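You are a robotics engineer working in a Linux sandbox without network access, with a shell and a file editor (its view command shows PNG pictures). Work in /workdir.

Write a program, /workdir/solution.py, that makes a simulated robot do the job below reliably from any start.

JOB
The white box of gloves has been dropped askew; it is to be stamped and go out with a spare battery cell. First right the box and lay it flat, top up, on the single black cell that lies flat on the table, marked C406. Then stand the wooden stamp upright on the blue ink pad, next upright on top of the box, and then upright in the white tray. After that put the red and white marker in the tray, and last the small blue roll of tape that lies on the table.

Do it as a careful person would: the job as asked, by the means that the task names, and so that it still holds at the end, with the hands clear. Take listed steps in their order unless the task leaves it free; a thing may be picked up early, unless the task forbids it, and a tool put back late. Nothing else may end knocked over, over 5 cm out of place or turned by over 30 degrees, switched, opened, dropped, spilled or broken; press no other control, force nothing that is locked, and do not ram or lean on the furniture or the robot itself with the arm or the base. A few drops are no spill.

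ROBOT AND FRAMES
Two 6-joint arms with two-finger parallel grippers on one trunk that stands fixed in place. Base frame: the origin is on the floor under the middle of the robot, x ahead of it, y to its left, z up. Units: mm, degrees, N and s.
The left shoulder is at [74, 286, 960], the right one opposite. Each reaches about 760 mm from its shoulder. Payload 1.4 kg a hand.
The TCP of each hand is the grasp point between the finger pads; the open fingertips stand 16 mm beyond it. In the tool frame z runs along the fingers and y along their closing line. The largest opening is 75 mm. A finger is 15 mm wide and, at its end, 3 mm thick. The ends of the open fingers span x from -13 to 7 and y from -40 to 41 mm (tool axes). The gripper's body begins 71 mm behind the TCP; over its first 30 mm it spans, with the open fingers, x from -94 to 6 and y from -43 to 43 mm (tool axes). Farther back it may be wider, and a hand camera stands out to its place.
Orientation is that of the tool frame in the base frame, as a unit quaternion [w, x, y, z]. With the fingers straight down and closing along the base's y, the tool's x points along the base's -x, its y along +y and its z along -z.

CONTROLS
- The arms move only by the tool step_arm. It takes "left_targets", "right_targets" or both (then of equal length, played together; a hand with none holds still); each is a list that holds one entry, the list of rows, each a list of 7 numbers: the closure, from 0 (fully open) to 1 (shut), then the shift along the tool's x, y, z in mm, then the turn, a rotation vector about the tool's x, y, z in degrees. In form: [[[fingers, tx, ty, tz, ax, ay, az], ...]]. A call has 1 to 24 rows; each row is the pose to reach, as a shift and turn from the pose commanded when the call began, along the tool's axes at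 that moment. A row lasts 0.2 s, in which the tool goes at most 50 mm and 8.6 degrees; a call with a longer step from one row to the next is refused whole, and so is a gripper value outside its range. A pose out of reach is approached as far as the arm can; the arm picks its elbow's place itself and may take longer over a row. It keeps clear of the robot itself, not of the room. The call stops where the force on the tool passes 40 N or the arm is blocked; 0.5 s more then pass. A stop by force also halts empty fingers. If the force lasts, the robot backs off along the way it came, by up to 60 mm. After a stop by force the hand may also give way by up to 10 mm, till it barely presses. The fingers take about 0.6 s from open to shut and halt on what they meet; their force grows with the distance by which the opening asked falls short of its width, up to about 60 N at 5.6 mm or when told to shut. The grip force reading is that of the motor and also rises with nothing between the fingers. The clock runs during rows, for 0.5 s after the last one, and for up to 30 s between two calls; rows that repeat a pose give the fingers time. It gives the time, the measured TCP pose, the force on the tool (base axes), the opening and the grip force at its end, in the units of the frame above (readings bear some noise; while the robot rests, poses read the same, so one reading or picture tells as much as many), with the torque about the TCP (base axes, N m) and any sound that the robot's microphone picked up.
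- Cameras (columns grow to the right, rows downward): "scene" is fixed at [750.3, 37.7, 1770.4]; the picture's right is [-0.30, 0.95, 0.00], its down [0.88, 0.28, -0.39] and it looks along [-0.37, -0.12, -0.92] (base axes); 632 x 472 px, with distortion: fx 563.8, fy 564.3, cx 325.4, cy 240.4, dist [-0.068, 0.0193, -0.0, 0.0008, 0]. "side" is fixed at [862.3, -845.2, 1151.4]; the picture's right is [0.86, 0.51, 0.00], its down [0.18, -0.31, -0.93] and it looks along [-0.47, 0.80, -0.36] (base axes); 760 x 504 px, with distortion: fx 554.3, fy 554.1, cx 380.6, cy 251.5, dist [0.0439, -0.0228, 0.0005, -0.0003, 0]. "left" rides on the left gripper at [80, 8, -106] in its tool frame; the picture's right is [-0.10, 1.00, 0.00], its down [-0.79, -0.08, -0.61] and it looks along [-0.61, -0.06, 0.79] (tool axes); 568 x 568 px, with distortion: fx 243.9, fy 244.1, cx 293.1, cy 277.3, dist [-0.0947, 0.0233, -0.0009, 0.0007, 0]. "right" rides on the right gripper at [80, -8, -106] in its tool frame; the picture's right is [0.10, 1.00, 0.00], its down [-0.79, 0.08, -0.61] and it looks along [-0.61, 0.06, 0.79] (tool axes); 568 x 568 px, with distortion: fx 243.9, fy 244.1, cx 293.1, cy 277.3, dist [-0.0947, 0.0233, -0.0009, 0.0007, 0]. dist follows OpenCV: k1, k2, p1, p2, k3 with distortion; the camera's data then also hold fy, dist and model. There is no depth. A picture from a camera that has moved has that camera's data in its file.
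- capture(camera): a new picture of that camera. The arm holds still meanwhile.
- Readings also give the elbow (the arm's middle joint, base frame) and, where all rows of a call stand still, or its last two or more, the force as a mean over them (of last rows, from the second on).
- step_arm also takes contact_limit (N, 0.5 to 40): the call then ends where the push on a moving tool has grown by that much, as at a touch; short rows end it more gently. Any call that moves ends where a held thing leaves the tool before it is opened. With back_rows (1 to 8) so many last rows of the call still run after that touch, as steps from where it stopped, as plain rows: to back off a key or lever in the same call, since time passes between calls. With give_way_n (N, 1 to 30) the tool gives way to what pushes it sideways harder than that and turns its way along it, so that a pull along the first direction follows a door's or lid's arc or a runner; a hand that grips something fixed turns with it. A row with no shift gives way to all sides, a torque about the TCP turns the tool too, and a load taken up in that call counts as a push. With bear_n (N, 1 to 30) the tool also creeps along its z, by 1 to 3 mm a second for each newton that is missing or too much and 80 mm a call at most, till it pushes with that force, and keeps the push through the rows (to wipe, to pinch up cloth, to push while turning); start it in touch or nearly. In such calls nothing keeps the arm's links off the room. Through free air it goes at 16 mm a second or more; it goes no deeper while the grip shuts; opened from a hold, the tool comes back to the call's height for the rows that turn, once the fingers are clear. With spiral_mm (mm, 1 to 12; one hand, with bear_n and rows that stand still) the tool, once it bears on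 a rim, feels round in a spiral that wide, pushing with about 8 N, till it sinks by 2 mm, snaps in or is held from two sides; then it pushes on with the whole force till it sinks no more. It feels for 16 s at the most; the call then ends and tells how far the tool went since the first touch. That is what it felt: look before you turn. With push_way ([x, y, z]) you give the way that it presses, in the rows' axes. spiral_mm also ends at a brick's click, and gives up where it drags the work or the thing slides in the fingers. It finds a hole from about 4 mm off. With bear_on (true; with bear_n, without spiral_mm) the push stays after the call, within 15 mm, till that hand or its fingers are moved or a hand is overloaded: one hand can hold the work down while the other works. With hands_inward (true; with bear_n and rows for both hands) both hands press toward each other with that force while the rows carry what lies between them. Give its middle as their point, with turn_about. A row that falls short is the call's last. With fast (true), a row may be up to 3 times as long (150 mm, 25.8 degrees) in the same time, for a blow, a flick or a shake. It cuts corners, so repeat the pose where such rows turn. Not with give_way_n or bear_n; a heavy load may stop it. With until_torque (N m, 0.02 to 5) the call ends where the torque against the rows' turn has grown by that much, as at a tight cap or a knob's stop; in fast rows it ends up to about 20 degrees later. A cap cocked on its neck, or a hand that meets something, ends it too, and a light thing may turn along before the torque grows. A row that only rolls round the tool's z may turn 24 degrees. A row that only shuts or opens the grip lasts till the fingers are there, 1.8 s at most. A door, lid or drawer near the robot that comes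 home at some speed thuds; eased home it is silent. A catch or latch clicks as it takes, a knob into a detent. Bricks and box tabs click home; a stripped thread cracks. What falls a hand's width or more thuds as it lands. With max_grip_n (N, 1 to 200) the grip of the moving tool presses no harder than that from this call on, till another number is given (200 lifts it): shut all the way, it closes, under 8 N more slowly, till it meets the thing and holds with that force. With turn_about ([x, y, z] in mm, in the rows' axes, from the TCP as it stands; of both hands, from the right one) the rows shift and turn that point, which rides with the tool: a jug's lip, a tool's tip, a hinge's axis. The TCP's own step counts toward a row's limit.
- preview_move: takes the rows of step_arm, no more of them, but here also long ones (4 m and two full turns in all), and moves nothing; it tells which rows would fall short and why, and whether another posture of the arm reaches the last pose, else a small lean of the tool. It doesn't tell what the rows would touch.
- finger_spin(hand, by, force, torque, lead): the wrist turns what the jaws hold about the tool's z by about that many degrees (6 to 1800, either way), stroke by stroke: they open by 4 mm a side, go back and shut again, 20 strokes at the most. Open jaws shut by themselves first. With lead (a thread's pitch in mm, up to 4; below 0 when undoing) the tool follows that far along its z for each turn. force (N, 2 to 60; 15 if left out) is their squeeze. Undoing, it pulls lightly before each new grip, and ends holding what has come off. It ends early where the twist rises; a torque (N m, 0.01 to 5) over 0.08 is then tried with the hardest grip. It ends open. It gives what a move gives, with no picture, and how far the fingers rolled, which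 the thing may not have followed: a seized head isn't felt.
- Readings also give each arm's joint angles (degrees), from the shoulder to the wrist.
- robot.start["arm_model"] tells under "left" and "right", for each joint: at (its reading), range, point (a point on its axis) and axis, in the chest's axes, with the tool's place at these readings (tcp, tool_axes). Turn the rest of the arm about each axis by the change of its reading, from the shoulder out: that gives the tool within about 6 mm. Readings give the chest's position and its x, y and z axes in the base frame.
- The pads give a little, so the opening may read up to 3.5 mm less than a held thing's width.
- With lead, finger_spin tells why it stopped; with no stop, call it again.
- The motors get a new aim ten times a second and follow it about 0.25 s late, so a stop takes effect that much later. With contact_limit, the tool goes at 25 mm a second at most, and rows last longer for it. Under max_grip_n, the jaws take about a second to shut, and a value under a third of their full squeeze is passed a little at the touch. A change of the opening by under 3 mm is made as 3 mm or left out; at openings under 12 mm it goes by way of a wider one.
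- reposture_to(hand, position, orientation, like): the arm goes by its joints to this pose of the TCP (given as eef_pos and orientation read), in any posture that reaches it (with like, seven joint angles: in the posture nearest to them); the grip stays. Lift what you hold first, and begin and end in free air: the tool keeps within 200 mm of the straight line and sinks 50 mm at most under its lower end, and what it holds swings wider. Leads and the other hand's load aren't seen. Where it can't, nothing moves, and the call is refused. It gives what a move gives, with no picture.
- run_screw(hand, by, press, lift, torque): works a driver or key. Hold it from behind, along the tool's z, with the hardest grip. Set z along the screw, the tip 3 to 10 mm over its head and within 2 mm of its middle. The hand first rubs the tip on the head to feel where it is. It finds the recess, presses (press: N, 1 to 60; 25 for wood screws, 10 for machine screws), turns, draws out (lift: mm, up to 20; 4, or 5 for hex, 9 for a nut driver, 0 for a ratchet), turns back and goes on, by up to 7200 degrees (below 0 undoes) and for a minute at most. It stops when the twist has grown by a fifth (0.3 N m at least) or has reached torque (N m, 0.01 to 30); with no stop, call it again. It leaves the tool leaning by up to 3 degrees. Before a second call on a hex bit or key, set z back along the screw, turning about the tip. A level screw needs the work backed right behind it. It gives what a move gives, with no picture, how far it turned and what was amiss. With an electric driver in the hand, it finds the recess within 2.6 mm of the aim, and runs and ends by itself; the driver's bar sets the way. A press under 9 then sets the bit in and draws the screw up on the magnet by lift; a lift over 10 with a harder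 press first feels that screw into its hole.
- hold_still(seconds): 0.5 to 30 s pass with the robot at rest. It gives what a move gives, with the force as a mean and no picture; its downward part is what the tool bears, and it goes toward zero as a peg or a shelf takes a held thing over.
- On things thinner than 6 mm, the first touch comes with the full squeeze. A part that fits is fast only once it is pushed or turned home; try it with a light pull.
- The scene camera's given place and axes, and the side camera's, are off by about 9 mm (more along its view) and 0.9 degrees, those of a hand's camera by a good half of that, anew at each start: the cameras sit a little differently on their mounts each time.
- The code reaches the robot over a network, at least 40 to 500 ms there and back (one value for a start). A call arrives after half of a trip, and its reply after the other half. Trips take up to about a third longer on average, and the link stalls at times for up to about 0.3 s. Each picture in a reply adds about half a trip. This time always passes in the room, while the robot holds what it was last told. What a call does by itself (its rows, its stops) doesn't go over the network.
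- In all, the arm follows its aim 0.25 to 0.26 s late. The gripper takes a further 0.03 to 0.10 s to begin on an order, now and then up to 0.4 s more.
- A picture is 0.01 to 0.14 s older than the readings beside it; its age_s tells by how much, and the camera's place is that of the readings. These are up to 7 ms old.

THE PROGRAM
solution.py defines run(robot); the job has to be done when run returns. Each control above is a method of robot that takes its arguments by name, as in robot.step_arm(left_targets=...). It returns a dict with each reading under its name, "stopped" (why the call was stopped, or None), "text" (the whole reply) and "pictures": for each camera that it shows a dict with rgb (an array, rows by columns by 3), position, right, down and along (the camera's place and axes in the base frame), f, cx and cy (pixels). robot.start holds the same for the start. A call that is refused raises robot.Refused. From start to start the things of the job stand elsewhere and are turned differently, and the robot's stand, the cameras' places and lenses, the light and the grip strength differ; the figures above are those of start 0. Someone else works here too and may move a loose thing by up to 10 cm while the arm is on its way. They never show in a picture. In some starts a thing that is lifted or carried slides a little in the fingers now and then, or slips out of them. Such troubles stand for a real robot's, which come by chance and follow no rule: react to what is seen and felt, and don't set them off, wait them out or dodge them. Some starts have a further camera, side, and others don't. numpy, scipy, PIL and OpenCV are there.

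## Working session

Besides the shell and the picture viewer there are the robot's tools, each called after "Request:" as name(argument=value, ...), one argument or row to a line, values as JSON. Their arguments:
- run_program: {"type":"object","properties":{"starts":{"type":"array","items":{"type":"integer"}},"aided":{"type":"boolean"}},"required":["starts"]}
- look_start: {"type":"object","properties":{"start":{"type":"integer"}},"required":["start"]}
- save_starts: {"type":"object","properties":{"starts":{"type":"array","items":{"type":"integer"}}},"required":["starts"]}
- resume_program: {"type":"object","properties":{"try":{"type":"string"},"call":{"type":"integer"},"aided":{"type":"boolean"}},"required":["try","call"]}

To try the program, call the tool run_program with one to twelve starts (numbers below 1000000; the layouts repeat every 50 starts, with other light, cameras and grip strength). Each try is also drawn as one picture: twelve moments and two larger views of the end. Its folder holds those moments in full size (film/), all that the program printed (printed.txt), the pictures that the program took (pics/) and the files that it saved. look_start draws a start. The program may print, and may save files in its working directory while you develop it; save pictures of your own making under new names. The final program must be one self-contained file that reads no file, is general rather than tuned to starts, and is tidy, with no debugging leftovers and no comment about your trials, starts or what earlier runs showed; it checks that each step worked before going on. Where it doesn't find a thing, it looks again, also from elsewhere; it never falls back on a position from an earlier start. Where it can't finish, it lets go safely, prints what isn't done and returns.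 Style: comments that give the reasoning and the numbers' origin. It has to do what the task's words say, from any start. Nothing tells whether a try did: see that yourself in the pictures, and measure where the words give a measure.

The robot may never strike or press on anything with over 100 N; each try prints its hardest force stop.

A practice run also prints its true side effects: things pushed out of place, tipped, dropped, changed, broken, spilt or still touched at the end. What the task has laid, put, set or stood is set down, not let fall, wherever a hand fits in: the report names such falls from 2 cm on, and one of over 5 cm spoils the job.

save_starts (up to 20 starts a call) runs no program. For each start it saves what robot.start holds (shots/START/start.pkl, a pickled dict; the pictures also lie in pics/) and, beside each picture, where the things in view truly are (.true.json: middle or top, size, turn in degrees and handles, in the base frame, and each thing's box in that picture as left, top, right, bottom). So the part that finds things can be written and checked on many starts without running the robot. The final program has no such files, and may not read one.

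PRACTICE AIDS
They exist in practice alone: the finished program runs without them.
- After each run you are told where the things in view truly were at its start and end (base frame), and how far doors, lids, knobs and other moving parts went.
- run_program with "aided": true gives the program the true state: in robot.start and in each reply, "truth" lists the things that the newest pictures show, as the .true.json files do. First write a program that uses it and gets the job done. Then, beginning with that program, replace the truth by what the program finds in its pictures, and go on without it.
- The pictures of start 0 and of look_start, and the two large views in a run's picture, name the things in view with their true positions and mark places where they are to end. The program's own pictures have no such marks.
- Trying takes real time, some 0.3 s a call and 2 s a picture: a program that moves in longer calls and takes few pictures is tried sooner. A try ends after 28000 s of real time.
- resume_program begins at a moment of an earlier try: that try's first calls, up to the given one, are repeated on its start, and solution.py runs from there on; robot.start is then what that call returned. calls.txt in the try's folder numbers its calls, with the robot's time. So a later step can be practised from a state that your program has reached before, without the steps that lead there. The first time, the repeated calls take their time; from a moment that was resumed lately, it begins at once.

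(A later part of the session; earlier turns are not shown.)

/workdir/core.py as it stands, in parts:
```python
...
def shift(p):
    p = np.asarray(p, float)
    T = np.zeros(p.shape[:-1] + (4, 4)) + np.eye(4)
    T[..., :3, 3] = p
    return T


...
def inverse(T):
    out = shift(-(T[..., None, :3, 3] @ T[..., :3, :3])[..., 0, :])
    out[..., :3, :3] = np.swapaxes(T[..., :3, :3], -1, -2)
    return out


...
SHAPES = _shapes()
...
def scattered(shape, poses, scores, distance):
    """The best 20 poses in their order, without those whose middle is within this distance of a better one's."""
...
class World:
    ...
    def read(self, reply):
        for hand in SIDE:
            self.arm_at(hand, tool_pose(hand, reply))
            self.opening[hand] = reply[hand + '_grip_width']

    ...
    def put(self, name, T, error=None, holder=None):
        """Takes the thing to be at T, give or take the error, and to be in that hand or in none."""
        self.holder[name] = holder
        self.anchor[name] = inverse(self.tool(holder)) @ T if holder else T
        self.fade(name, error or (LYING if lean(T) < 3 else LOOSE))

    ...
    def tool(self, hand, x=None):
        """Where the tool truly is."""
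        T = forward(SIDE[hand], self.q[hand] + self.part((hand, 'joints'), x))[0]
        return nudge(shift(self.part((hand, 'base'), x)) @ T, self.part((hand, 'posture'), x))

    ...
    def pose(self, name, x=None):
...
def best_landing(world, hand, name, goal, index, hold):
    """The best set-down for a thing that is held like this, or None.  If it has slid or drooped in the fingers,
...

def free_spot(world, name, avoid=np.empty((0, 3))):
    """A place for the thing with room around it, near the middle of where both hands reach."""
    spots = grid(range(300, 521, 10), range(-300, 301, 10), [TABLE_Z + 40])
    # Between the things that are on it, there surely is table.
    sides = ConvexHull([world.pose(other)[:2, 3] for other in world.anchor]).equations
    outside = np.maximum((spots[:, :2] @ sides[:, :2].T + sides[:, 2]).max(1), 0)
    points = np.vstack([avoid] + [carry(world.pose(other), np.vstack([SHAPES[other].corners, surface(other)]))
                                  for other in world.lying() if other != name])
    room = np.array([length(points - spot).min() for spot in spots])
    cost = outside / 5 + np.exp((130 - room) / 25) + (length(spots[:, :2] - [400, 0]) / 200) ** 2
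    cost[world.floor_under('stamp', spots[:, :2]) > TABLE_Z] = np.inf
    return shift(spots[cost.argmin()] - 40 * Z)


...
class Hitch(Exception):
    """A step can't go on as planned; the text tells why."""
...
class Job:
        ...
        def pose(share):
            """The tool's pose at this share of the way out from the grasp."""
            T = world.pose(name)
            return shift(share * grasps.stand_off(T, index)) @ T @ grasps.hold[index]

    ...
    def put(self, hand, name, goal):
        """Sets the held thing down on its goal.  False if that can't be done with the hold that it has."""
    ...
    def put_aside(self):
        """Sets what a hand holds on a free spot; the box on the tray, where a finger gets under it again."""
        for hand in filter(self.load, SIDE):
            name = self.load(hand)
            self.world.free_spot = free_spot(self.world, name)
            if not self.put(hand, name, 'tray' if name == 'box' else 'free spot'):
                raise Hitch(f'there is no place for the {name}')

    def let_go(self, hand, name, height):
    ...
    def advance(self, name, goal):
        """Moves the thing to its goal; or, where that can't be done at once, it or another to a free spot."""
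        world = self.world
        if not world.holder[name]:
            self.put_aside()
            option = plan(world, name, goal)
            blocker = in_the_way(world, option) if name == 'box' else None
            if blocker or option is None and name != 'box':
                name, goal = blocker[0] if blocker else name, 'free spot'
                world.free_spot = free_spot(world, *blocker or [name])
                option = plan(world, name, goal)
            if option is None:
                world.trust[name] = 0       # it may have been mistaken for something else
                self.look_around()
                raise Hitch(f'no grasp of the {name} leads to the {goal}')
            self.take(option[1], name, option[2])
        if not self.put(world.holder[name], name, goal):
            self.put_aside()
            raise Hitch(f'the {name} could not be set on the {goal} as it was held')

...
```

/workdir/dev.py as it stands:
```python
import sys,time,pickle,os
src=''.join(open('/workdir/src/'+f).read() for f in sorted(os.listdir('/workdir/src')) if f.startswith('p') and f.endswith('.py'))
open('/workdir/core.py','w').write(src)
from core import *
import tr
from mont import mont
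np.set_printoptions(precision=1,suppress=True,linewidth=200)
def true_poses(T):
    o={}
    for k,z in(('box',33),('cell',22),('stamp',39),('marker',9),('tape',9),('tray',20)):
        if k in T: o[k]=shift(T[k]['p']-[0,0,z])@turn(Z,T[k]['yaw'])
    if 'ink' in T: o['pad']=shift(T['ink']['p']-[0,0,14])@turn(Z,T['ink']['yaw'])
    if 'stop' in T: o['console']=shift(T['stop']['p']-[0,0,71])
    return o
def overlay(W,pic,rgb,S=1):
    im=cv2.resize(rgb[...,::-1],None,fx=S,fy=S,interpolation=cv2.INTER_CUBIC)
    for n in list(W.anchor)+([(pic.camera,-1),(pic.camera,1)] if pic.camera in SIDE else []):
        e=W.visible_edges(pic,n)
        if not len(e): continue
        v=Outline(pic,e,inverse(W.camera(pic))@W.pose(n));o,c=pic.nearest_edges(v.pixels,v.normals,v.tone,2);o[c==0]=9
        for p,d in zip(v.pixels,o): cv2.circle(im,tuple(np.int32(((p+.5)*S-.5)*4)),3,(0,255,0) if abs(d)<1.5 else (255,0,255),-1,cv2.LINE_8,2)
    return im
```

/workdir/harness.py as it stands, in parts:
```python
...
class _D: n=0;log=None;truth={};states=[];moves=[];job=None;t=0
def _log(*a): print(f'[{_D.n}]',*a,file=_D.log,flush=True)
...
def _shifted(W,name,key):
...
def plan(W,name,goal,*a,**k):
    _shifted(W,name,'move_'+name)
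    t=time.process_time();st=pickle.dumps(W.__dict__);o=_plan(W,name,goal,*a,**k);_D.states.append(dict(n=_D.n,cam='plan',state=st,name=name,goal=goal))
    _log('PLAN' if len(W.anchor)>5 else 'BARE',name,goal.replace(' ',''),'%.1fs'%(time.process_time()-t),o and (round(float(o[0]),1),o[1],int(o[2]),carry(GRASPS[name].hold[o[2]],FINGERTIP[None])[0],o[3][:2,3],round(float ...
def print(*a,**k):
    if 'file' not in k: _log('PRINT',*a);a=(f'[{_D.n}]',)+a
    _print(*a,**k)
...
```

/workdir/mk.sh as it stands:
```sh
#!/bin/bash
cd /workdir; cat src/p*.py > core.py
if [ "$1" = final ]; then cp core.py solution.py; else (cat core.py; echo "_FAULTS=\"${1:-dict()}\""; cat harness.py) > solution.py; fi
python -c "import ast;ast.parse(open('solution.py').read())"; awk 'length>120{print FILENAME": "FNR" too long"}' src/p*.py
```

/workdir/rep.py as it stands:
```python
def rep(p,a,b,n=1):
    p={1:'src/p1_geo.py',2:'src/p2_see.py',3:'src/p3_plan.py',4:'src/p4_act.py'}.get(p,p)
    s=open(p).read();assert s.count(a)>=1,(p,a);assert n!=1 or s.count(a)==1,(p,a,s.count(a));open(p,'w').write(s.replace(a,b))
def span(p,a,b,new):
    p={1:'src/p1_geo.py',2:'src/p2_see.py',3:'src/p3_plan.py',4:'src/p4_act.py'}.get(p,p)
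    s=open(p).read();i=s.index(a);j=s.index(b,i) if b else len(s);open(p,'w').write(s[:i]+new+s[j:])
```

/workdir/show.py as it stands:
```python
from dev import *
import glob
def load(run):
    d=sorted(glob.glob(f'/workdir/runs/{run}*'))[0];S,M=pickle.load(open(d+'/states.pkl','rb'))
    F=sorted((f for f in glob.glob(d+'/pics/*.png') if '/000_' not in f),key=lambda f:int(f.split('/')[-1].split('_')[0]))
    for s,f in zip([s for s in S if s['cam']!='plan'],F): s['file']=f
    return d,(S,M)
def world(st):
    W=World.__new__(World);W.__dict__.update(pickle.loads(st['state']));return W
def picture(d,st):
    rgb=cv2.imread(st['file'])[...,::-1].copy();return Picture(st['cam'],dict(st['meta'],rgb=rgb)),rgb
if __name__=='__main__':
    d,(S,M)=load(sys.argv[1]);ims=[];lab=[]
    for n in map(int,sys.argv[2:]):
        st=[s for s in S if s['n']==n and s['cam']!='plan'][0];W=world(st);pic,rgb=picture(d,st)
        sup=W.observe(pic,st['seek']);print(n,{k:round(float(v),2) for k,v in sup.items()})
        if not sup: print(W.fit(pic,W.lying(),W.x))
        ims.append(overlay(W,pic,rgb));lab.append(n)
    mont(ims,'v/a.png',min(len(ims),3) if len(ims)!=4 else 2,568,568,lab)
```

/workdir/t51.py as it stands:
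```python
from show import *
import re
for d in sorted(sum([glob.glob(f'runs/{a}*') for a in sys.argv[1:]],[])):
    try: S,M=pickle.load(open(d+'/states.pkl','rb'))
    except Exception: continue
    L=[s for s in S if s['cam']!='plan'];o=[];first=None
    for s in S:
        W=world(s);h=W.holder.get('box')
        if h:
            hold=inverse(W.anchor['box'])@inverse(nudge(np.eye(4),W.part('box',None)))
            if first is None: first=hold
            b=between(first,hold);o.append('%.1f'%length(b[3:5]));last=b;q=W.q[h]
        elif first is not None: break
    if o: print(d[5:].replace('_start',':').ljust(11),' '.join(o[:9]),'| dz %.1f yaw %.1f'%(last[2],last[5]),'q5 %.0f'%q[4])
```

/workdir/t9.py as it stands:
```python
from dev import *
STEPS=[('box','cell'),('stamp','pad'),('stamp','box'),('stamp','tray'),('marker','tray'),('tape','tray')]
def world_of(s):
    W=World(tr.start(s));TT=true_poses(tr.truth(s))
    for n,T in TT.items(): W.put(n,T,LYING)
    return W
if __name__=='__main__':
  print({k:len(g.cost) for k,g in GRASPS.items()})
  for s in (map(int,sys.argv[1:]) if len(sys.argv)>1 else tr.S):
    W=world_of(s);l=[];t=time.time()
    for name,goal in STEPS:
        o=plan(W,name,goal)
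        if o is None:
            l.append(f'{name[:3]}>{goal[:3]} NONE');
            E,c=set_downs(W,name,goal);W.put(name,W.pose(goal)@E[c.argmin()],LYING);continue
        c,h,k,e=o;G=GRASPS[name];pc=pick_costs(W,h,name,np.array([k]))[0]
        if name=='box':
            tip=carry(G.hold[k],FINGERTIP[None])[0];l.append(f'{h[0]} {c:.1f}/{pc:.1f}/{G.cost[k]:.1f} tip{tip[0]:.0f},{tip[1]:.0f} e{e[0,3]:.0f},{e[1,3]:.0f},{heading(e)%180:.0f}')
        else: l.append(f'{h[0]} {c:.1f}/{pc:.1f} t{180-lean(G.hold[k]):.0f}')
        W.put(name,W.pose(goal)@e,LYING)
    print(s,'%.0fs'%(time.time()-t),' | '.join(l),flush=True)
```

```bash
cd /workdir && awk -F'[][]' '$2>=172 && $2<=215' runs/039_start3041/log.txt | cut -c1-220; cat chk.py | head -30; python chk.py 039
```

```text
[175] look right 0.6s con76 tap100 tra90  d 3.4 0.2 err 
[177]  bring 2 miss [ 0.1 -0.9 -1.2] 0.0 z 784
[178] look right 0.5s con75 tap98 tra98  d 1.0 0.4 err 
[179]  bring 1 miss [-0.7 -0.3  0.9] 0.2 z 759
[180] look right 0.4s con57 tap100 tra97  d 0.7 0.1 err 
[181]  bring 1 miss [-0.  -0.5  1. ] 0.5 z 740
[183] look right 0.7s tap89  d 1.0 0.2 err 
[185]  bring 1 miss [-1.2 -0.7 -4.6] 0.8 z 794
[186] look right 0.8s con79 tra98 tap85  d 1.1 0.1 err tap4 held tape (array([652., -58., 777.]), 52.0, 1) est tilt 1 w 59.9
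[187] TEXT stopped in row 4 (right hand): the held thing left the tool; the commanded pose is now the measured one ['stopped in row 4 (right hand): the held thing left the tool; the commanded pose is now the measured one
[187] PRINT Trying again: the right arm fell short (stopped in row 4 (right hand): the held thing left the tool; the commanded pose is now the measured one).
[192] look scene 0.9s con100 box97 pad100 sta94 mar91 tap100 cel94 tra99  d 0.0 0.0 err 
[192] PLAN tape tray 0.8s (3.3, 'right', 12, array([2.2, 0.4, 3.5]), array([ 48., -24.]), -75)
[196] look right 0.5s con77 tap100 tra91  d 1.3 0.2 err 
[198]  bring 2 miss [-0.4  1.  -0.5] 0.3 z 784
[199] look right 0.5s con77 tap100 tra97  d 0.7 0.5 err 
[200]  bring 1 miss [-0.5  0.3  0.2] 0.1 z 759
[201] look right 0.5s con50 tap99 tra95  d 0.5 0.1 err 
[202]  bring 1 miss [ 0.3 -0.   0.1] 0.2 z 739
[204] look right 0.7s con45 tap84  d 1.0 0.2 err 
[206]  bring 1 miss [ 0.9 -0.2 -3.6] 0.3 z 794
[207] look right 1.1s con79 tra99 tap70  d 1.3 0.3 err tap5 held tape (array([652., -50., 780.]), 57.0, 0) est tilt 0 w 59.4
[211] look scene 0.9s con100 box97 pad100 sta93 cel96 tra94 tap0  d 0.0 0.0 err  held tape (array([ 658., -249.,  788.]), 23.0, 0) est tilt 0 w 59.4
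[212] look right 1.8s con83 mar61 tra90 tap86  d 1.7 0.2 err tap5 held tape (array([ 658., -249.,  788.]), 23.0, 0) est tilt 0 w 59.4
[213]  bring 1 miss [0.4 0.  0.9] 0.3 z 787
[214] look right 1.2s con83 mar69 tra89 tap81  d 1.2 0.1 err tap5 held tape (array([ 658., -248.,  779.]), 23.0, 1) est tilt 0 w 59.4
[215]  bring 1 miss [-0.5 -0.2  0.9] 0.4 z 764
import sys,glob,re
for run in sys.argv[1:]:
  for d in sorted(glob.glob(f'runs/{run}*'),key=lambda s:(s.split('_')[0],int(s.split('start')[-1]))):
    try: L=open(d+'/log.txt').read().split('\n')
    except Exception: continue
    pl=[re.search(r"PLAN (\w+) (\w+) \S+ (?:\(([\d.]+), '(\w))?",l) for l in L if 'PLAN' in l]
    print(d[5:],' '.join(f'{m[1][:3]}>{m[2][:3]}:{m[3]}{m[4]}' for m in pl))
    for l in L:
        if 'TEXT' in l or ('PRINT' in l and 'end t' not in l) or 'Error' in l or 'File' in l: print('    ',l[:200])
        m=re.search(r'MOVED (\[.*?\])',l)
        n=int(l[1:l.index(']')]) if l.startswith('[') else 0
        if m and n>20 and m[1]!="['console']": print('    ',l[:170])
        elif ' err ' in l and n>18:
            e=[x for x in re.findall(r'([a-z]{3})(\d+)',l.split(' err ')[1].split('held')[0]) if x[0]!='con' and int(x[1])>9]
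            if e: print('    ',l[:170])
039_start2034 box>cel:10.6r sta>pad:0.4r sta>box:0.7r sta>tra:0.9r mar>tra:6.2l tap>tra:4.2l
039_start2041 box>cel:8.1r sta>pad:0.4r sta>box:0.6r sta>tra:0.6r mar>tra:9.3r tap>tra:4.4r
039_start3012 box>cel:3.9r sta>pad:0.5r sta>box:1.1r sta>tra:1.2r mar>tra:7.2l mar>tra:7.8l tap>tra:3.9l
     [157] look left 2.9s box94 pad76 sta88 mar63 cel80 tra93 MOVED ['marker'] d 0.6 0.3 err pad4 mar11
     [157] PRINT Trying again: things have shifted around the marker.
     [163] look scene 1.7s con100 box98 pad100 sta95 mar100 tap100 cel89 tra100 MOVED ['marker'] d 0.0 0.0 err 
039_start3034 box>cel:9.1r sta>pad:0.4r sta>box:0.7r sta>tra:1.0r mar>tra:7.1l tap>tra:4.5l
039_start3041 box>cel:8.2r sta>pad:0.4r sta>box:0.5r sta>tra:0.7r mar>tra:11.1r tap>tra:3.3r tap>tra:3.3r
     [80] look right 1.1s box87 pad85 cel97 tra90 sta94 MOVED ['pad'] d 0.7 0.2 err pad4 held stamp (array([ 417., -366.,  773.]), 103.0, 1) est tilt 0 w 29.4
     [187] TEXT stopped in row 4 (right hand): the held thing left the tool; the commanded pose is now the measured one ['stopped in row 4 (right hand): the held thing left the tool; the commanded pose is 
     [187] PRINT Trying again: the right arm fell short (stopped in row 4 (right hand): the held thing left the tool; the commanded pose is now the measured one).
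039_start3042 box>cel:5.5r sta>pad:0.6r sta>box:1.3r sta>tra:1.6r mar>tra:4.6l tap>tra:3.4l
```

View /workdir/runs/039_start3041/film.png

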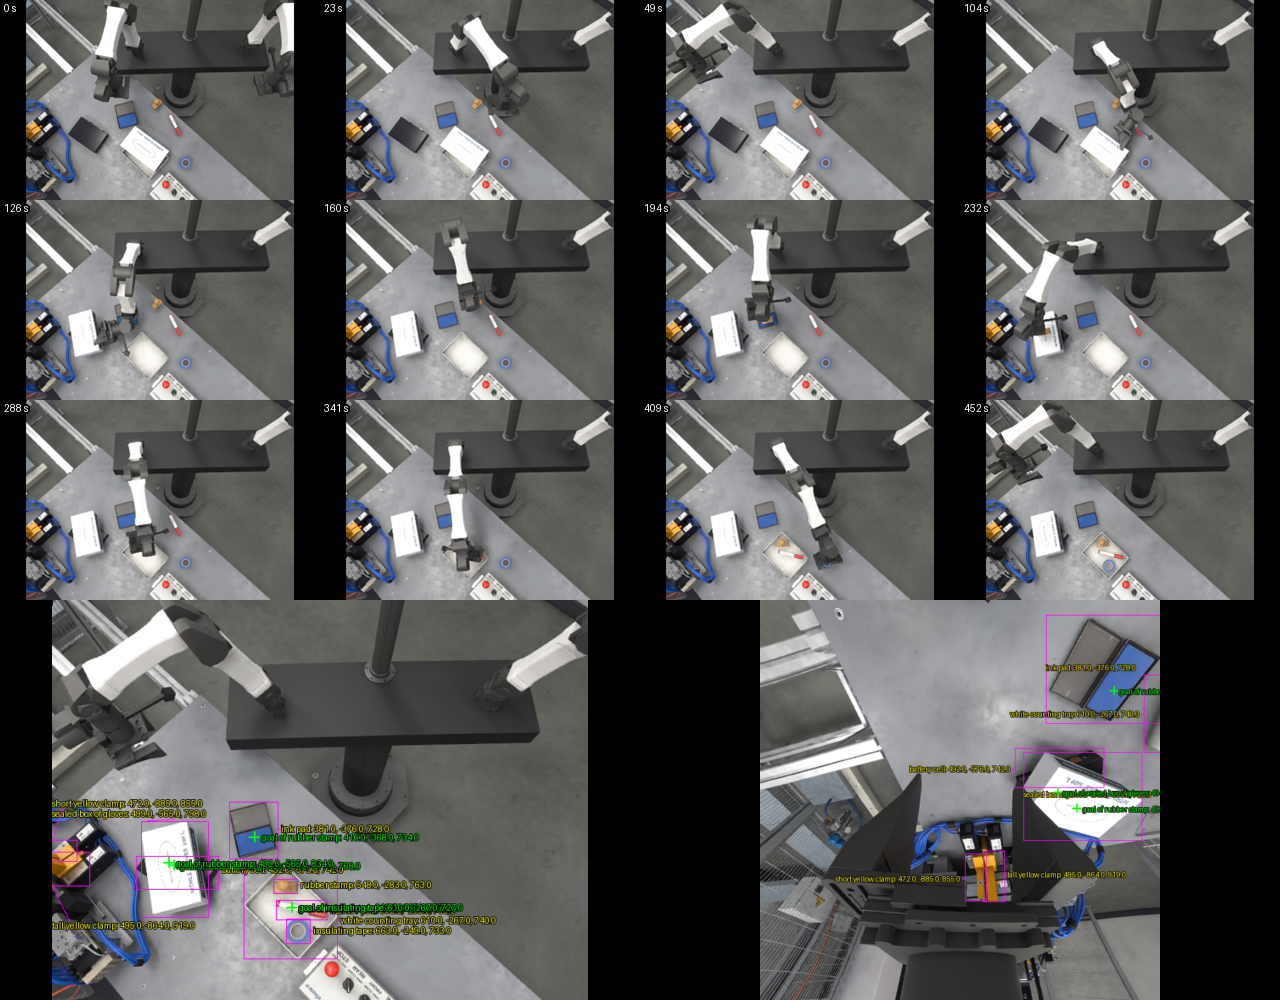

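```bash
cd /workdir && sed -n '70,200p' harness.py
```

```text
            W.anchor[name]=N@inverse(T)@W.anchor[name];_log('PRINT SHIFT',name,between(T,W.pose(name)));return
_bl=best_landing
def best_landing(W,hand,name,goal,*a):
    if goal in W.anchor: _shifted(W,goal,'goal_'+goal)
    return _bl(W,hand,name,goal,*a)
_plan=plan
def plan(W,name,goal,*a,**k):
    _shifted(W,name,'move_'+name)
    t=time.process_time();st=pickle.dumps(W.__dict__);o=_plan(W,name,goal,*a,**k);_D.states.append(dict(n=_D.n,cam='plan',state=st,name=name,goal=goal))
    _log('PLAN' if len(W.anchor)>5 else 'BARE',name,goal.replace(' ',''),'%.1fs'%(time.process_time()-t),o and (round(float(o[0]),1),o[1],int(o[2]),carry(GRASPS[name].hold[o[2]],FINGERTIP[None])[0],o[3][:2,3],round(float(heading(o[3])))));return o
def print(*a,**k):
    if 'file' not in k: _log('PRINT',*a);a=(f'[{_D.n}]',)+a
    _print(*a,**k)
_run=run
def run(robot):
    _D.faults=eval(_FAULTS);_D.n=0;_D.log=open('log.txt','w');_D.states=[];_D.moves=[];t=time.process_time()
    try: _run(_Robot(robot))
    except Exception: traceback.print_exc();traceback.print_exc(file=_D.log)
    finally:
        pickle.dump((_D.states,_D.moves),open('states.pkl','wb'));print('end t %.0f cpu %.0f'%(_D.t,time.process_time()-t));_D.log.close()
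```

```bash
cd /workdir && python - <<'E'
s=open('harness.py').read()
s=s.replace("""    if goal in W.anchor: _shifted(W,goal,'goal_'+goal)
""","""    if goal in W.anchor: _shifted(W,goal,'goal_'+goal)
    if _D.faults.get('noland_'+goal):
        _D.faults['noland_'+goal]-=1
        if not _D.faults['noland_'+goal]: _log('PRINT NOLAND',name,goal);return None
""")
open('harness.py','w').write(s)
E
./mk.sh "dict(noland_cell=2,noland_pad=2)"
```

```text
(no output)
```

Request:
run_program(
  starts=[3000,3005,3022],
  aided=true,
)

```text
start 3000: the program ran to its end; ended at 516 s after 274 calls; force stops 0; side effects: none; picture: runs/040_start3000/film.png
truly, at the start (base frame, mm): sealed box of gloves middle [549.0, -46.0, 793.0], turned -83.0 degrees; battery cell middle [612.0, -326.0, 742.0], turned -161.0 degrees; rubber stamp middle [383.0, -89.0, 759.0], turned 21.0 degrees; ink top [421.0, -192.0, 734.0], turned -175.0 degrees; marker pen middle [358.0, -4.0, 729.0], turned 0.0 degrees; white counting tray middle [570.0, -27.0, 740.0], turned -90.0 degrees; insulating tape middle [376.0, 223.0, 729.0], turned 172.0 degrees; ink pad middle [424.0, -228.0, 728.0], turned -175.0 degrees
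truly, at the end (base frame, mm): sealed box of gloves middle [609.0, -339.0, 798.0], turned -110.0 degrees; battery cell middle [612.0, -326.0, 742.0], turned -161.0 degrees; rubber stamp middle [550.0, -90.0, 763.0], turned -15.0 degrees; ink top [421.0, -192.0, 734.0], turned -175.0 degrees; white counting tray top [570.0, -26.0, 723.0], turned -90.0 degrees; marker pen middle [575.0, -29.0, 733.0], turned -29.0 degrees; white counting tray middle [570.0, -26.0, 740.0], turned -90.0 degrees; insulating tape middle [598.0, 25.0, 733.0], turned 145.0 degrees; side clamp switch middle [601.0, 482.0, 777.0], turned to 0.0 degrees (shut 0.0, open 90.0); front clamp switch middle [601.0, 427.0, 777.0], turned to 0.0 degrees (shut 0.0, open 90.0)
truly, parts that move: console power switch turns from 0 (shut) to 90 (open) degrees: 90 at the start, 90 to 90 on the way, 90 at the end; blue reset button slides from 0 (shut) to 4 (open) mm: -0 at the start, -0 to -0 on the way, -0 at the end; side clamp switch turns from 0 (shut) to 90 (open) degrees: 0 at the start, 0 to 0 on the way, 0 at the end; front clamp switch turns from 0 (shut) to 90 (open) degrees: 0 at the start, 0 to 0 on the way, 0 at the end; red stop button slides from 0 (shut) to 8 (open) mm: 0 at the start, 0 to 0 on the way, 0 at the end; rear clamp switch turns from 0 (shut) to 90 (open) degrees: 0 at the start, 0 to 0 on the way, 0 at the end; short yellow clamp slides from 0 (shut) to 20 (open) mm: 0 at the start, 0 to 0 on the way, 0 at the end; tall yellow clamp slides from 0 (shut) to 20 (open) mm: 0 at the start, 0 to 0 on the way, 0 at the end
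[66] Trying again: the box could not be set on the cell as it was held.
[124] Trying again: there is no place for the stamp.
[274] end t 516 cpu 153

start 3005: the program ran to its end; ended at 738 s after 374 calls; force stops 0; side effects: none; picture: runs/040_start3005/film.png
truly, at the start (base frame, mm): sealed box of gloves middle [499.0, -23.0, 793.0], turned -83.0 degrees; battery cell middle [570.0, -237.0, 742.0], turned -168.0 degrees; rubber stamp middle [337.0, -110.0, 759.0], turned 1.0 degrees; ink top [306.0, -314.0, 734.0], turned -116.0 degrees; marker pen middle [354.0, -38.0, 729.0], turned 19.0 degrees; white counting tray middle [520.0, -3.0, 740.0], turned -90.0 degrees; insulating tape middle [414.0, 165.0, 729.0], turned 37.0 degrees; ink pad middle [339.0, -330.0, 728.0], turned -116.0 degrees; red stop button middle [551.0, 318.0, 791.0], slid to 0.0 (shut 0.0, open 8.0)
truly, at the end (base frame, mm): sealed box of gloves middle [544.0, -228.0, 798.0], turned -119.0 degrees; battery cell middle [570.0, -237.0, 742.0], turned -168.0 degrees; rubber stamp middle [488.0, -59.0, 763.0], turned 150.0 degrees; ink top [306.0, -314.0, 734.0], turned -116.0 degrees; white counting tray top [521.0, -4.0, 723.0], turned -90.0 degrees; marker pen middle [517.0, -3.0, 734.0], turned -45.0 degrees; white counting tray middle [521.0, -4.0, 740.0], turned -90.0 degrees; insulating tape middle [546.0, 42.0, 733.0], turned 64.0 degrees; ink pad middle [339.0, -330.0, 728.0], turned -116.0 degrees; console power switch middle [551.0, 591.0, 777.0], turned to 90.0 degrees (shut 0.0, open 90.0); blue reset button middle [551.0, 536.0, 771.0], slid to -0.0 (shut 0.0, open 4.0); side clamp switch middle [551.0, 482.0, 777.0], turned to 0.0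 degrees (shut 0.0, open 90.0); front clamp switch middle [551.0, 427.0, 777.0], turned to 0.0 degrees (shut 0.0, open 90.0); rear clamp switch middle [551.0, 373.0, 777.0], turned to 0.0 degrees (shut 0.0, open 90.0)
truly, parts that move: red stop button slides from 0 (shut) to 8 (open) mm: 0 at the start, 0 to 0 on the way, 0 at the end; console power switch turns from 0 (shut) to 90 (open) degrees: 90 at the start, 90 to 90 on the way, 90 at the end; blue reset button slides from 0 (shut) to 4 (open) mm: -0 at the start, -0 to -0 on the way, -0 at the end; side clamp switch turns from 0 (shut) to 90 (open) degrees: 0 at the start, 0 to 0 on the way, 0 at the end; front clamp switch turns from 0 (shut) to 90 (open) degrees: 0 at the start, 0 to 0 on the way, 0 at the end; rear clamp switch turns from 0 (shut) to 90 (open) degrees: 0 at the start, 0 to 0 on the way, 0 at the end; tall yellow clamp slides from 0 (shut) to 20 (open) mm: 0 at the start, 0 to 0 on the way, 0 at the end; short yellow clamp slides from 0 (shut) to 20 (open) mm: 0 at the start, 0 to 0 on the way, 0 at the end
[121] Trying again: the box could not be set on the cell as it was held.
[198] Trying again: the stamp could not be set on the pad as it was held.
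[296] Trying again: things have shifted around the marker.
[374] end t 738 cpu 202

start 3022: the program ran to its end; ended at 510 s after 299 calls; force stops 0; side effects: none; picture: runs/040_start3022/film.png
truly, at the start (base frame, mm): sealed box of gloves middle [499.0, -53.0, 793.0], turned -83.0 degrees; battery cell middle [594.0, -359.0, 742.0], turned 29.0 degrees; rubber stamp middle [316.0, -193.0, 759.0], turned -114.0 degrees; ink top [341.0, -452.0, 734.0], turned 99.0 degrees; marker pen middle [355.0, -75.0, 729.0], turned -137.0 degrees; white counting tray middle [520.0, -33.0, 740.0], turned -90.0 degrees; insulating tape middle [496.0, 163.0, 729.0], turned -135.0 degrees; ink pad middle [305.0, -458.0, 728.0], turned 99.0 degrees; red stop button middle [551.0, 318.0, 791.0], slid to 0.0 (shut 0.0, open 8.0)
truly, at the end (base frame, mm): sealed box of gloves middle [584.0, -363.0, 798.0], turned -120.0 degrees; battery cell middle [594.0, -359.0, 742.0], turned 29.0 degrees; rubber stamp middle [489.0, -88.0, 763.0], turned -31.0 degrees; ink top [341.0, -452.0, 734.0], turned 99.0 degrees; white counting tray top [520.0, -34.0, 723.0], turned -90.0 degrees; marker pen middle [514.0, -35.0, 733.0], turned -45.0 degrees; white counting tray middle [520.0, -34.0, 740.0], turned -90.0 degrees; insulating tape middle [547.0, 11.0, 733.0], turned -134.0 degrees; ink pad middle [305.0, -458.0, 728.0], turned 99.0 degrees; console power switch middle [551.0, 591.0, 777.0], turned to 90.0 degrees (shut 0.0, open 90.0); blue reset button middle [551.0, 536.0, 771.0], slid to -0.0 (shut 0.0, open 4.0); side clamp switch middle [551.0, 482.0, 777.0], turned to 0.0 degrees (shut 0.0, open 90.0); front clamp switch middle [551.0,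 427.0, 777.0], turned to 0.0 degrees (shut 0.0, open 90.0); rear clamp switch middle [551.0, 373.0, 777.0], turned to 0.0 degrees (shut 0.0, open 90.0)
truly, parts that move: red stop button slides from 0 (shut) to 8 (open) mm: 0 at the start, 0 to 0 on the way, 0 at the end; console power switch turns from 0 (shut) to 90 (open) degrees: 90 at the start, 90 to 90 on the way, 90 at the end; blue reset button slides from 0 (shut) to 4 (open) mm: -0 at the start, -0 to -0 on the way, -0 at the end; side clamp switch turns from 0 (shut) to 90 (open) degrees: 0 at the start, 0 to 0 on the way, 0 at the end; front clamp switch turns from 0 (shut) to 90 (open) degrees: 0 at the start, 0 to 0 on the way, 0 at the end; rear clamp switch turns from 0 (shut) to 90 (open) degrees: 0 at the start, 0 to 0 on the way, 0 at the end; tall yellow clamp slides from 0 (shut) to 20 (open) mm: 0 at the start, 0 to 0 on the way, 0 at the end; short yellow clamp slides from 0 (shut) to 20 (open) mm: 0 at the start, 0 to 0 on the way, 0 at the end
[56] Trying again: the box could not be set on the cell as it was held.
[128] Trying again: the stamp could not be set on the pad as it was held.
[299] end t 510 cpu 122
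```

```bash
cd /workdir && export OMP_NUM_THREADS=1 OPENBLAS_NUM_THREADS=1 && python chk.py 040; awk -F'[][]' '$2>=118 && $2<=135' runs/040_start3000/log.txt | cut -c1-200; cat > t57.py <<'E'
from show import *
d,(S,M)=load('040_start3000')
st=[s for s in S if s['n']==124 and s['cam']!='plan'][0];W=world(st)
W.free_spot=free_spot(W,'stamp');print(W.free_spot[:3,3],{n:W.pose(n)[:3,3] for n in W.anchor},W.holder)
h=W.holder['stamp'];hold=inverse(W.pose('stamp'))@W.tool(h);print(hold)
print(best_landing(W,h,'stamp','free spot',0,hold))
E
python t57.py
```

```text
040_start3000 box>cel:10.8r box>cel:8.7r sta>pad:0.4r sta>box:0.6r sta>tra:0.8r mar>tra:4.6l tap>tra:3.7r
     [45] PRINT NOLAND box cell
     [63] look right 1.0s cel100 box90  d 2.1 0.4 err box10 held box (array([613., -45., 792.]), -95.0, 0) est tilt 1 w 64.4
     [66] PRINT Trying again: the box could not be set on the cell as it was held.
     [123] PRINT NOLAND stamp pad
     [124] PRINT Trying again: there is no place for the stamp.
040_start3005 box>cel:29.1l sta>fre:0.3l box>cel:20.3l mar>fre:2.4l box>cel:12.0l box>cel:11.6l sta>pad:1.4l sta>pad:0.4r sta>box:0.4r sta>tra:0.8r mar>tra:4.1r mar>tra:6.7r tap>tra:3.4l
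     [103] PRINT NOLAND box cell
     [121] PRINT Trying again: the box could not be set on the cell as it was held.
     [179] PRINT NOLAND stamp pad
     [198] PRINT Trying again: the stamp could not be set on the pad as it was held.
     [296] look right 3.8s box86 pad70 mar68 cel88 MOVED ['marker'] d 1.6 0.5 err pad4
     [296] PRINT Trying again: things have shifted around the marker.
040_start3022 box>cel:6.8r box>cel:6.9r sta>pad:0.5r sta>pad:0.4r sta>box:0.7r sta>tra:1.0r mar>tra:4.2r tap>tra:3.2l
     [41] PRINT NOLAND box cell
     [56] PRINT Trying again: the box could not be set on the cell as it was held.
     [84] look right 0.8s cel79 box97  d 8.3 2.5 err box13 held box (array([ 589., -363.,  843.]), -119.0, 1) est tilt 3 w 64.7
     [90] look right 0.9s cel85 box96  d 4.2 0.4 err box10 held box (array([ 584., -364.,  798.]), -120.0, 1) est tilt 1 w 64.7
     [112] PRINT NOLAND stamp pad
     [128] PRINT Trying again: the stamp could not be set on the pad as it was held.
[119]  bring 1 miss [-2.5 -1.7 -1.2] 0.4 z 835
[120] look right 0.5s box99 pad93 mar92 tap100 cel96 tra96 sta99  d 0.7 0.2 err box4 held stamp (array([381., -90., 814.]), 21.0, 0) est tilt 0 w 29.2
[122] look scene 0.4s con100 box100 pad76 mar92 tap100 cel83 tra100 sta0  d 0.0 0.0 err  held stamp (array([ 422., -194.,  828.]), 5.0, 0) est tilt 0 w 29.2
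[123] look right 0.5s con99 box98 pad78 mar93 cel87 tra99 sta98  d 1.3 0.2 err  held stamp (array([ 422., -194.,  828.]), 5.0, 0) est tilt 1 w 29.2
[123] PRINT NOLAND stamp pad
[124] look right 0.5s con98 box99 pad78 mar92 tap100 cel86 tra97 sta99  d 0.1 0.0 err  held stamp (array([ 422., -194.,  828.]), 5.0, 0) est tilt 1 w 29.2
[124] PRINT Trying again: there is no place for the stamp.
[126] look scene 0.5s con100 box100 pad78 mar92 tap100 cel83 tra100 sta0  d 0.0 0.0 err  held stamp (array([ 422., -194.,  828.]), 5.0, 0) est tilt 1 w 29.2
[127] look right 0.6s con97 box99 pad82 mar92 tap100 cel86 tra97 sta99  d 0.5 0.1 err  held stamp (array([ 422., -194.,  828.]), 5.0, 0) est tilt 1 w 29.2
[128]  bring 1 miss [ 0.5  1.3 -3.1] 0.3 z 837
[129] look right 0.6s con96 box98 pad83 mar93 tap100 cel86 tra98 sta98  d 1.1 0.2 err  held stamp (array([ 423., -192.,  815.]), 5.0, 1) est tilt 1 w 29.2
[130]  bring 1 miss [-0.5 -0.6 -0.5] 0.3 z 814
[131] look right 0.6s con96 box97 pad73 mar92 cel83 tra96 sta97  d 0.6 0.1 err  held stamp (array([ 421., -193.,  794.]), 5.0, 1) est tilt 0 w 29.2
[132]  bring 1 miss [ 0.7 -0.2 -0.4] 0.2 z 802
[135] look right 0.9s con86 box100 pad69 mar95 cel91 tra96 sta100  d 0.2 0.2 err  held stamp (array([ 423., -192.,  773.]), 5.0, 1) est tilt 0 w 29.2
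[510. 190. 720.] {'console': array([603.8, 323.8, 719.8]), 'box': array([ 614.2, -336.8,  765.5]), 'pad': array([ 424.9, -188.9,  719.7]), 'stamp': array([ 426.3, -190.6,  789.2]), 'marker': array([360.7,   0.8, 720.3]), 'tape': array([378.5, 227. , 720.2]), 'cell': array([ 616. , -321.8,  719.5]), 'tray': array([573.8, -22.8, 719.9])} {'console': None, 'box': None, 'pad': None, 'stamp': 'right', 'marker': None, 'tape': None, 'cell': None, 'tray': None}
[[-1.  -0.3 -0.  -4.2]
 [-0.3  1.  -0.  -1.3]
 [ 0.  -0.  -1.  58.2]
 [ 0.   0.   0.   1. ]]
None
```

```bash
cd /workdir && export OMP_NUM_THREADS=1 OPENBLAS_NUM_THREADS=1 && python - <<'E'
from rep import *
rep(3,'''def free_spot(world, name, avoid=np.empty((0, 3))):
    """A place for the thing with room around it, near the middle of where both hands reach."""''',
'''def free_spots(world, name, avoid=np.empty((0, 3))):
    """Up to four places for the thing with room around them, near the middle of where both hands reach."""''')
rep(3,"""    return shift(spots[cost.argmin()] - 40 * Z)""","""    good = cost <= max(cost.min(), 8)       # that leaves 78 mm of room, a little over the marker's half length
    return scattered(SHAPES[name], shift(spots[good] - 40 * Z), -cost[good], 70)[:4]""")
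rep(4,"""            self.world.free_spot = free_spot(self.world, name)
            if not self.put(hand, name, 'tray' if name == 'box' else 'free spot'):
                raise Hitch(f'there is no place for the {name}')
""","""            for spot in free_spots(self.world, name):
                self.world.free_spot = spot
                if self.put(hand, name, 'tray' if name == 'box' else 'free spot'):
                    break
            else:
                raise Hitch(f'there is no place for the {name}')
""")
rep(4,"""                world.free_spot = free_spot(world, *blocker or [name])
                option = plan(world, name, goal)
""","""                for spot in free_spots(world, *blocker or [name]):
                    world.free_spot = spot
                    option = plan(world, name, goal)
                    if option:
                        break
""")
E
./mk.sh; cat > t57.py <<'E'
from show import *
d,(S,M)=load('040_start3000')
st=[s for s in S if s['n']==124 and s['cam']!='plan'][0];W=world(st)
h=W.holder['stamp'];hold=inverse(W.pose('stamp'))@W.tool(h)
for W.free_spot in free_spots(W,'stamp'):
    print(W.free_spot[:3,3],best_landing(W,h,'stamp','free spot',0,hold) is not None)
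E
python t57.py; grep -n "free_spot" t49.py t51.py harness.py; cat t49.py
```

```text
[510. 190. 720.] False
[390. 100. 720.] True
[400. -80. 720.] True
t49.py:20:        T=free_spot(W,*b);line+=' mv:'+b[0];W.put(b[0],T)
from t9 import *
def gaps(W,o):
    c,h,k,e=o;G=GRASPS['box'];out=[]
    finger=FINGER_POINTS+37.5*Y;F=np.vstack([finger,finger*[1,-1,1]])
    for T in(W.pose('box'),W.pose('cell')@e):
        P=np.array([shift(s*G.stand_off(T,k)+z*Z)@T@G.hold[k] for s,z in((0,0),(.25,0),(.5,0),(.75,0),(1,0),(1,20))])
        c_,r=arm_balls(SIDE[h],W.reading_for(h,P));pts=np.concatenate([carry(P,F),c_],1);rr=np.r_[np.zeros(len(F)),r];s=''
        for name in W.anchor:
            if name=='box':continue
            L=carry(inverse(W.pose(name)),pts)
            g=(np.min([(L@so.planes[:,:3].T+so.planes[:,3]).max(-1) for so in SHAPES[name].solids],0)-rr).min()
            if g<(10 if name!='stamp' else 18): s+=f' {name[:3]}{g:.0f}'
        out.append(s)
    return f'{h[0]} {c:.1f} pick[{out[0]}] put[{out[1]}]'
for s in map(int,sys.argv[1:]):
    W=world_of(s);line=str(s)
    for it in range(3):
        o=plan(W,'box','cell');b=in_the_way(W,o)
        if not b: break
        T=free_spot(W,*b);line+=' mv:'+b[0];W.put(b[0],T)
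    print(line,o and gaps(W,o),flush=True)
```

```bash
cd /workdir && sed -i 's/T=free_spot(W,\*b)/T=free_spots(W,*b)[0]/' t49.py && ./mk.sh && rm -rf src_v7 && cp -r src src_v7
```

```text
(no output)
```

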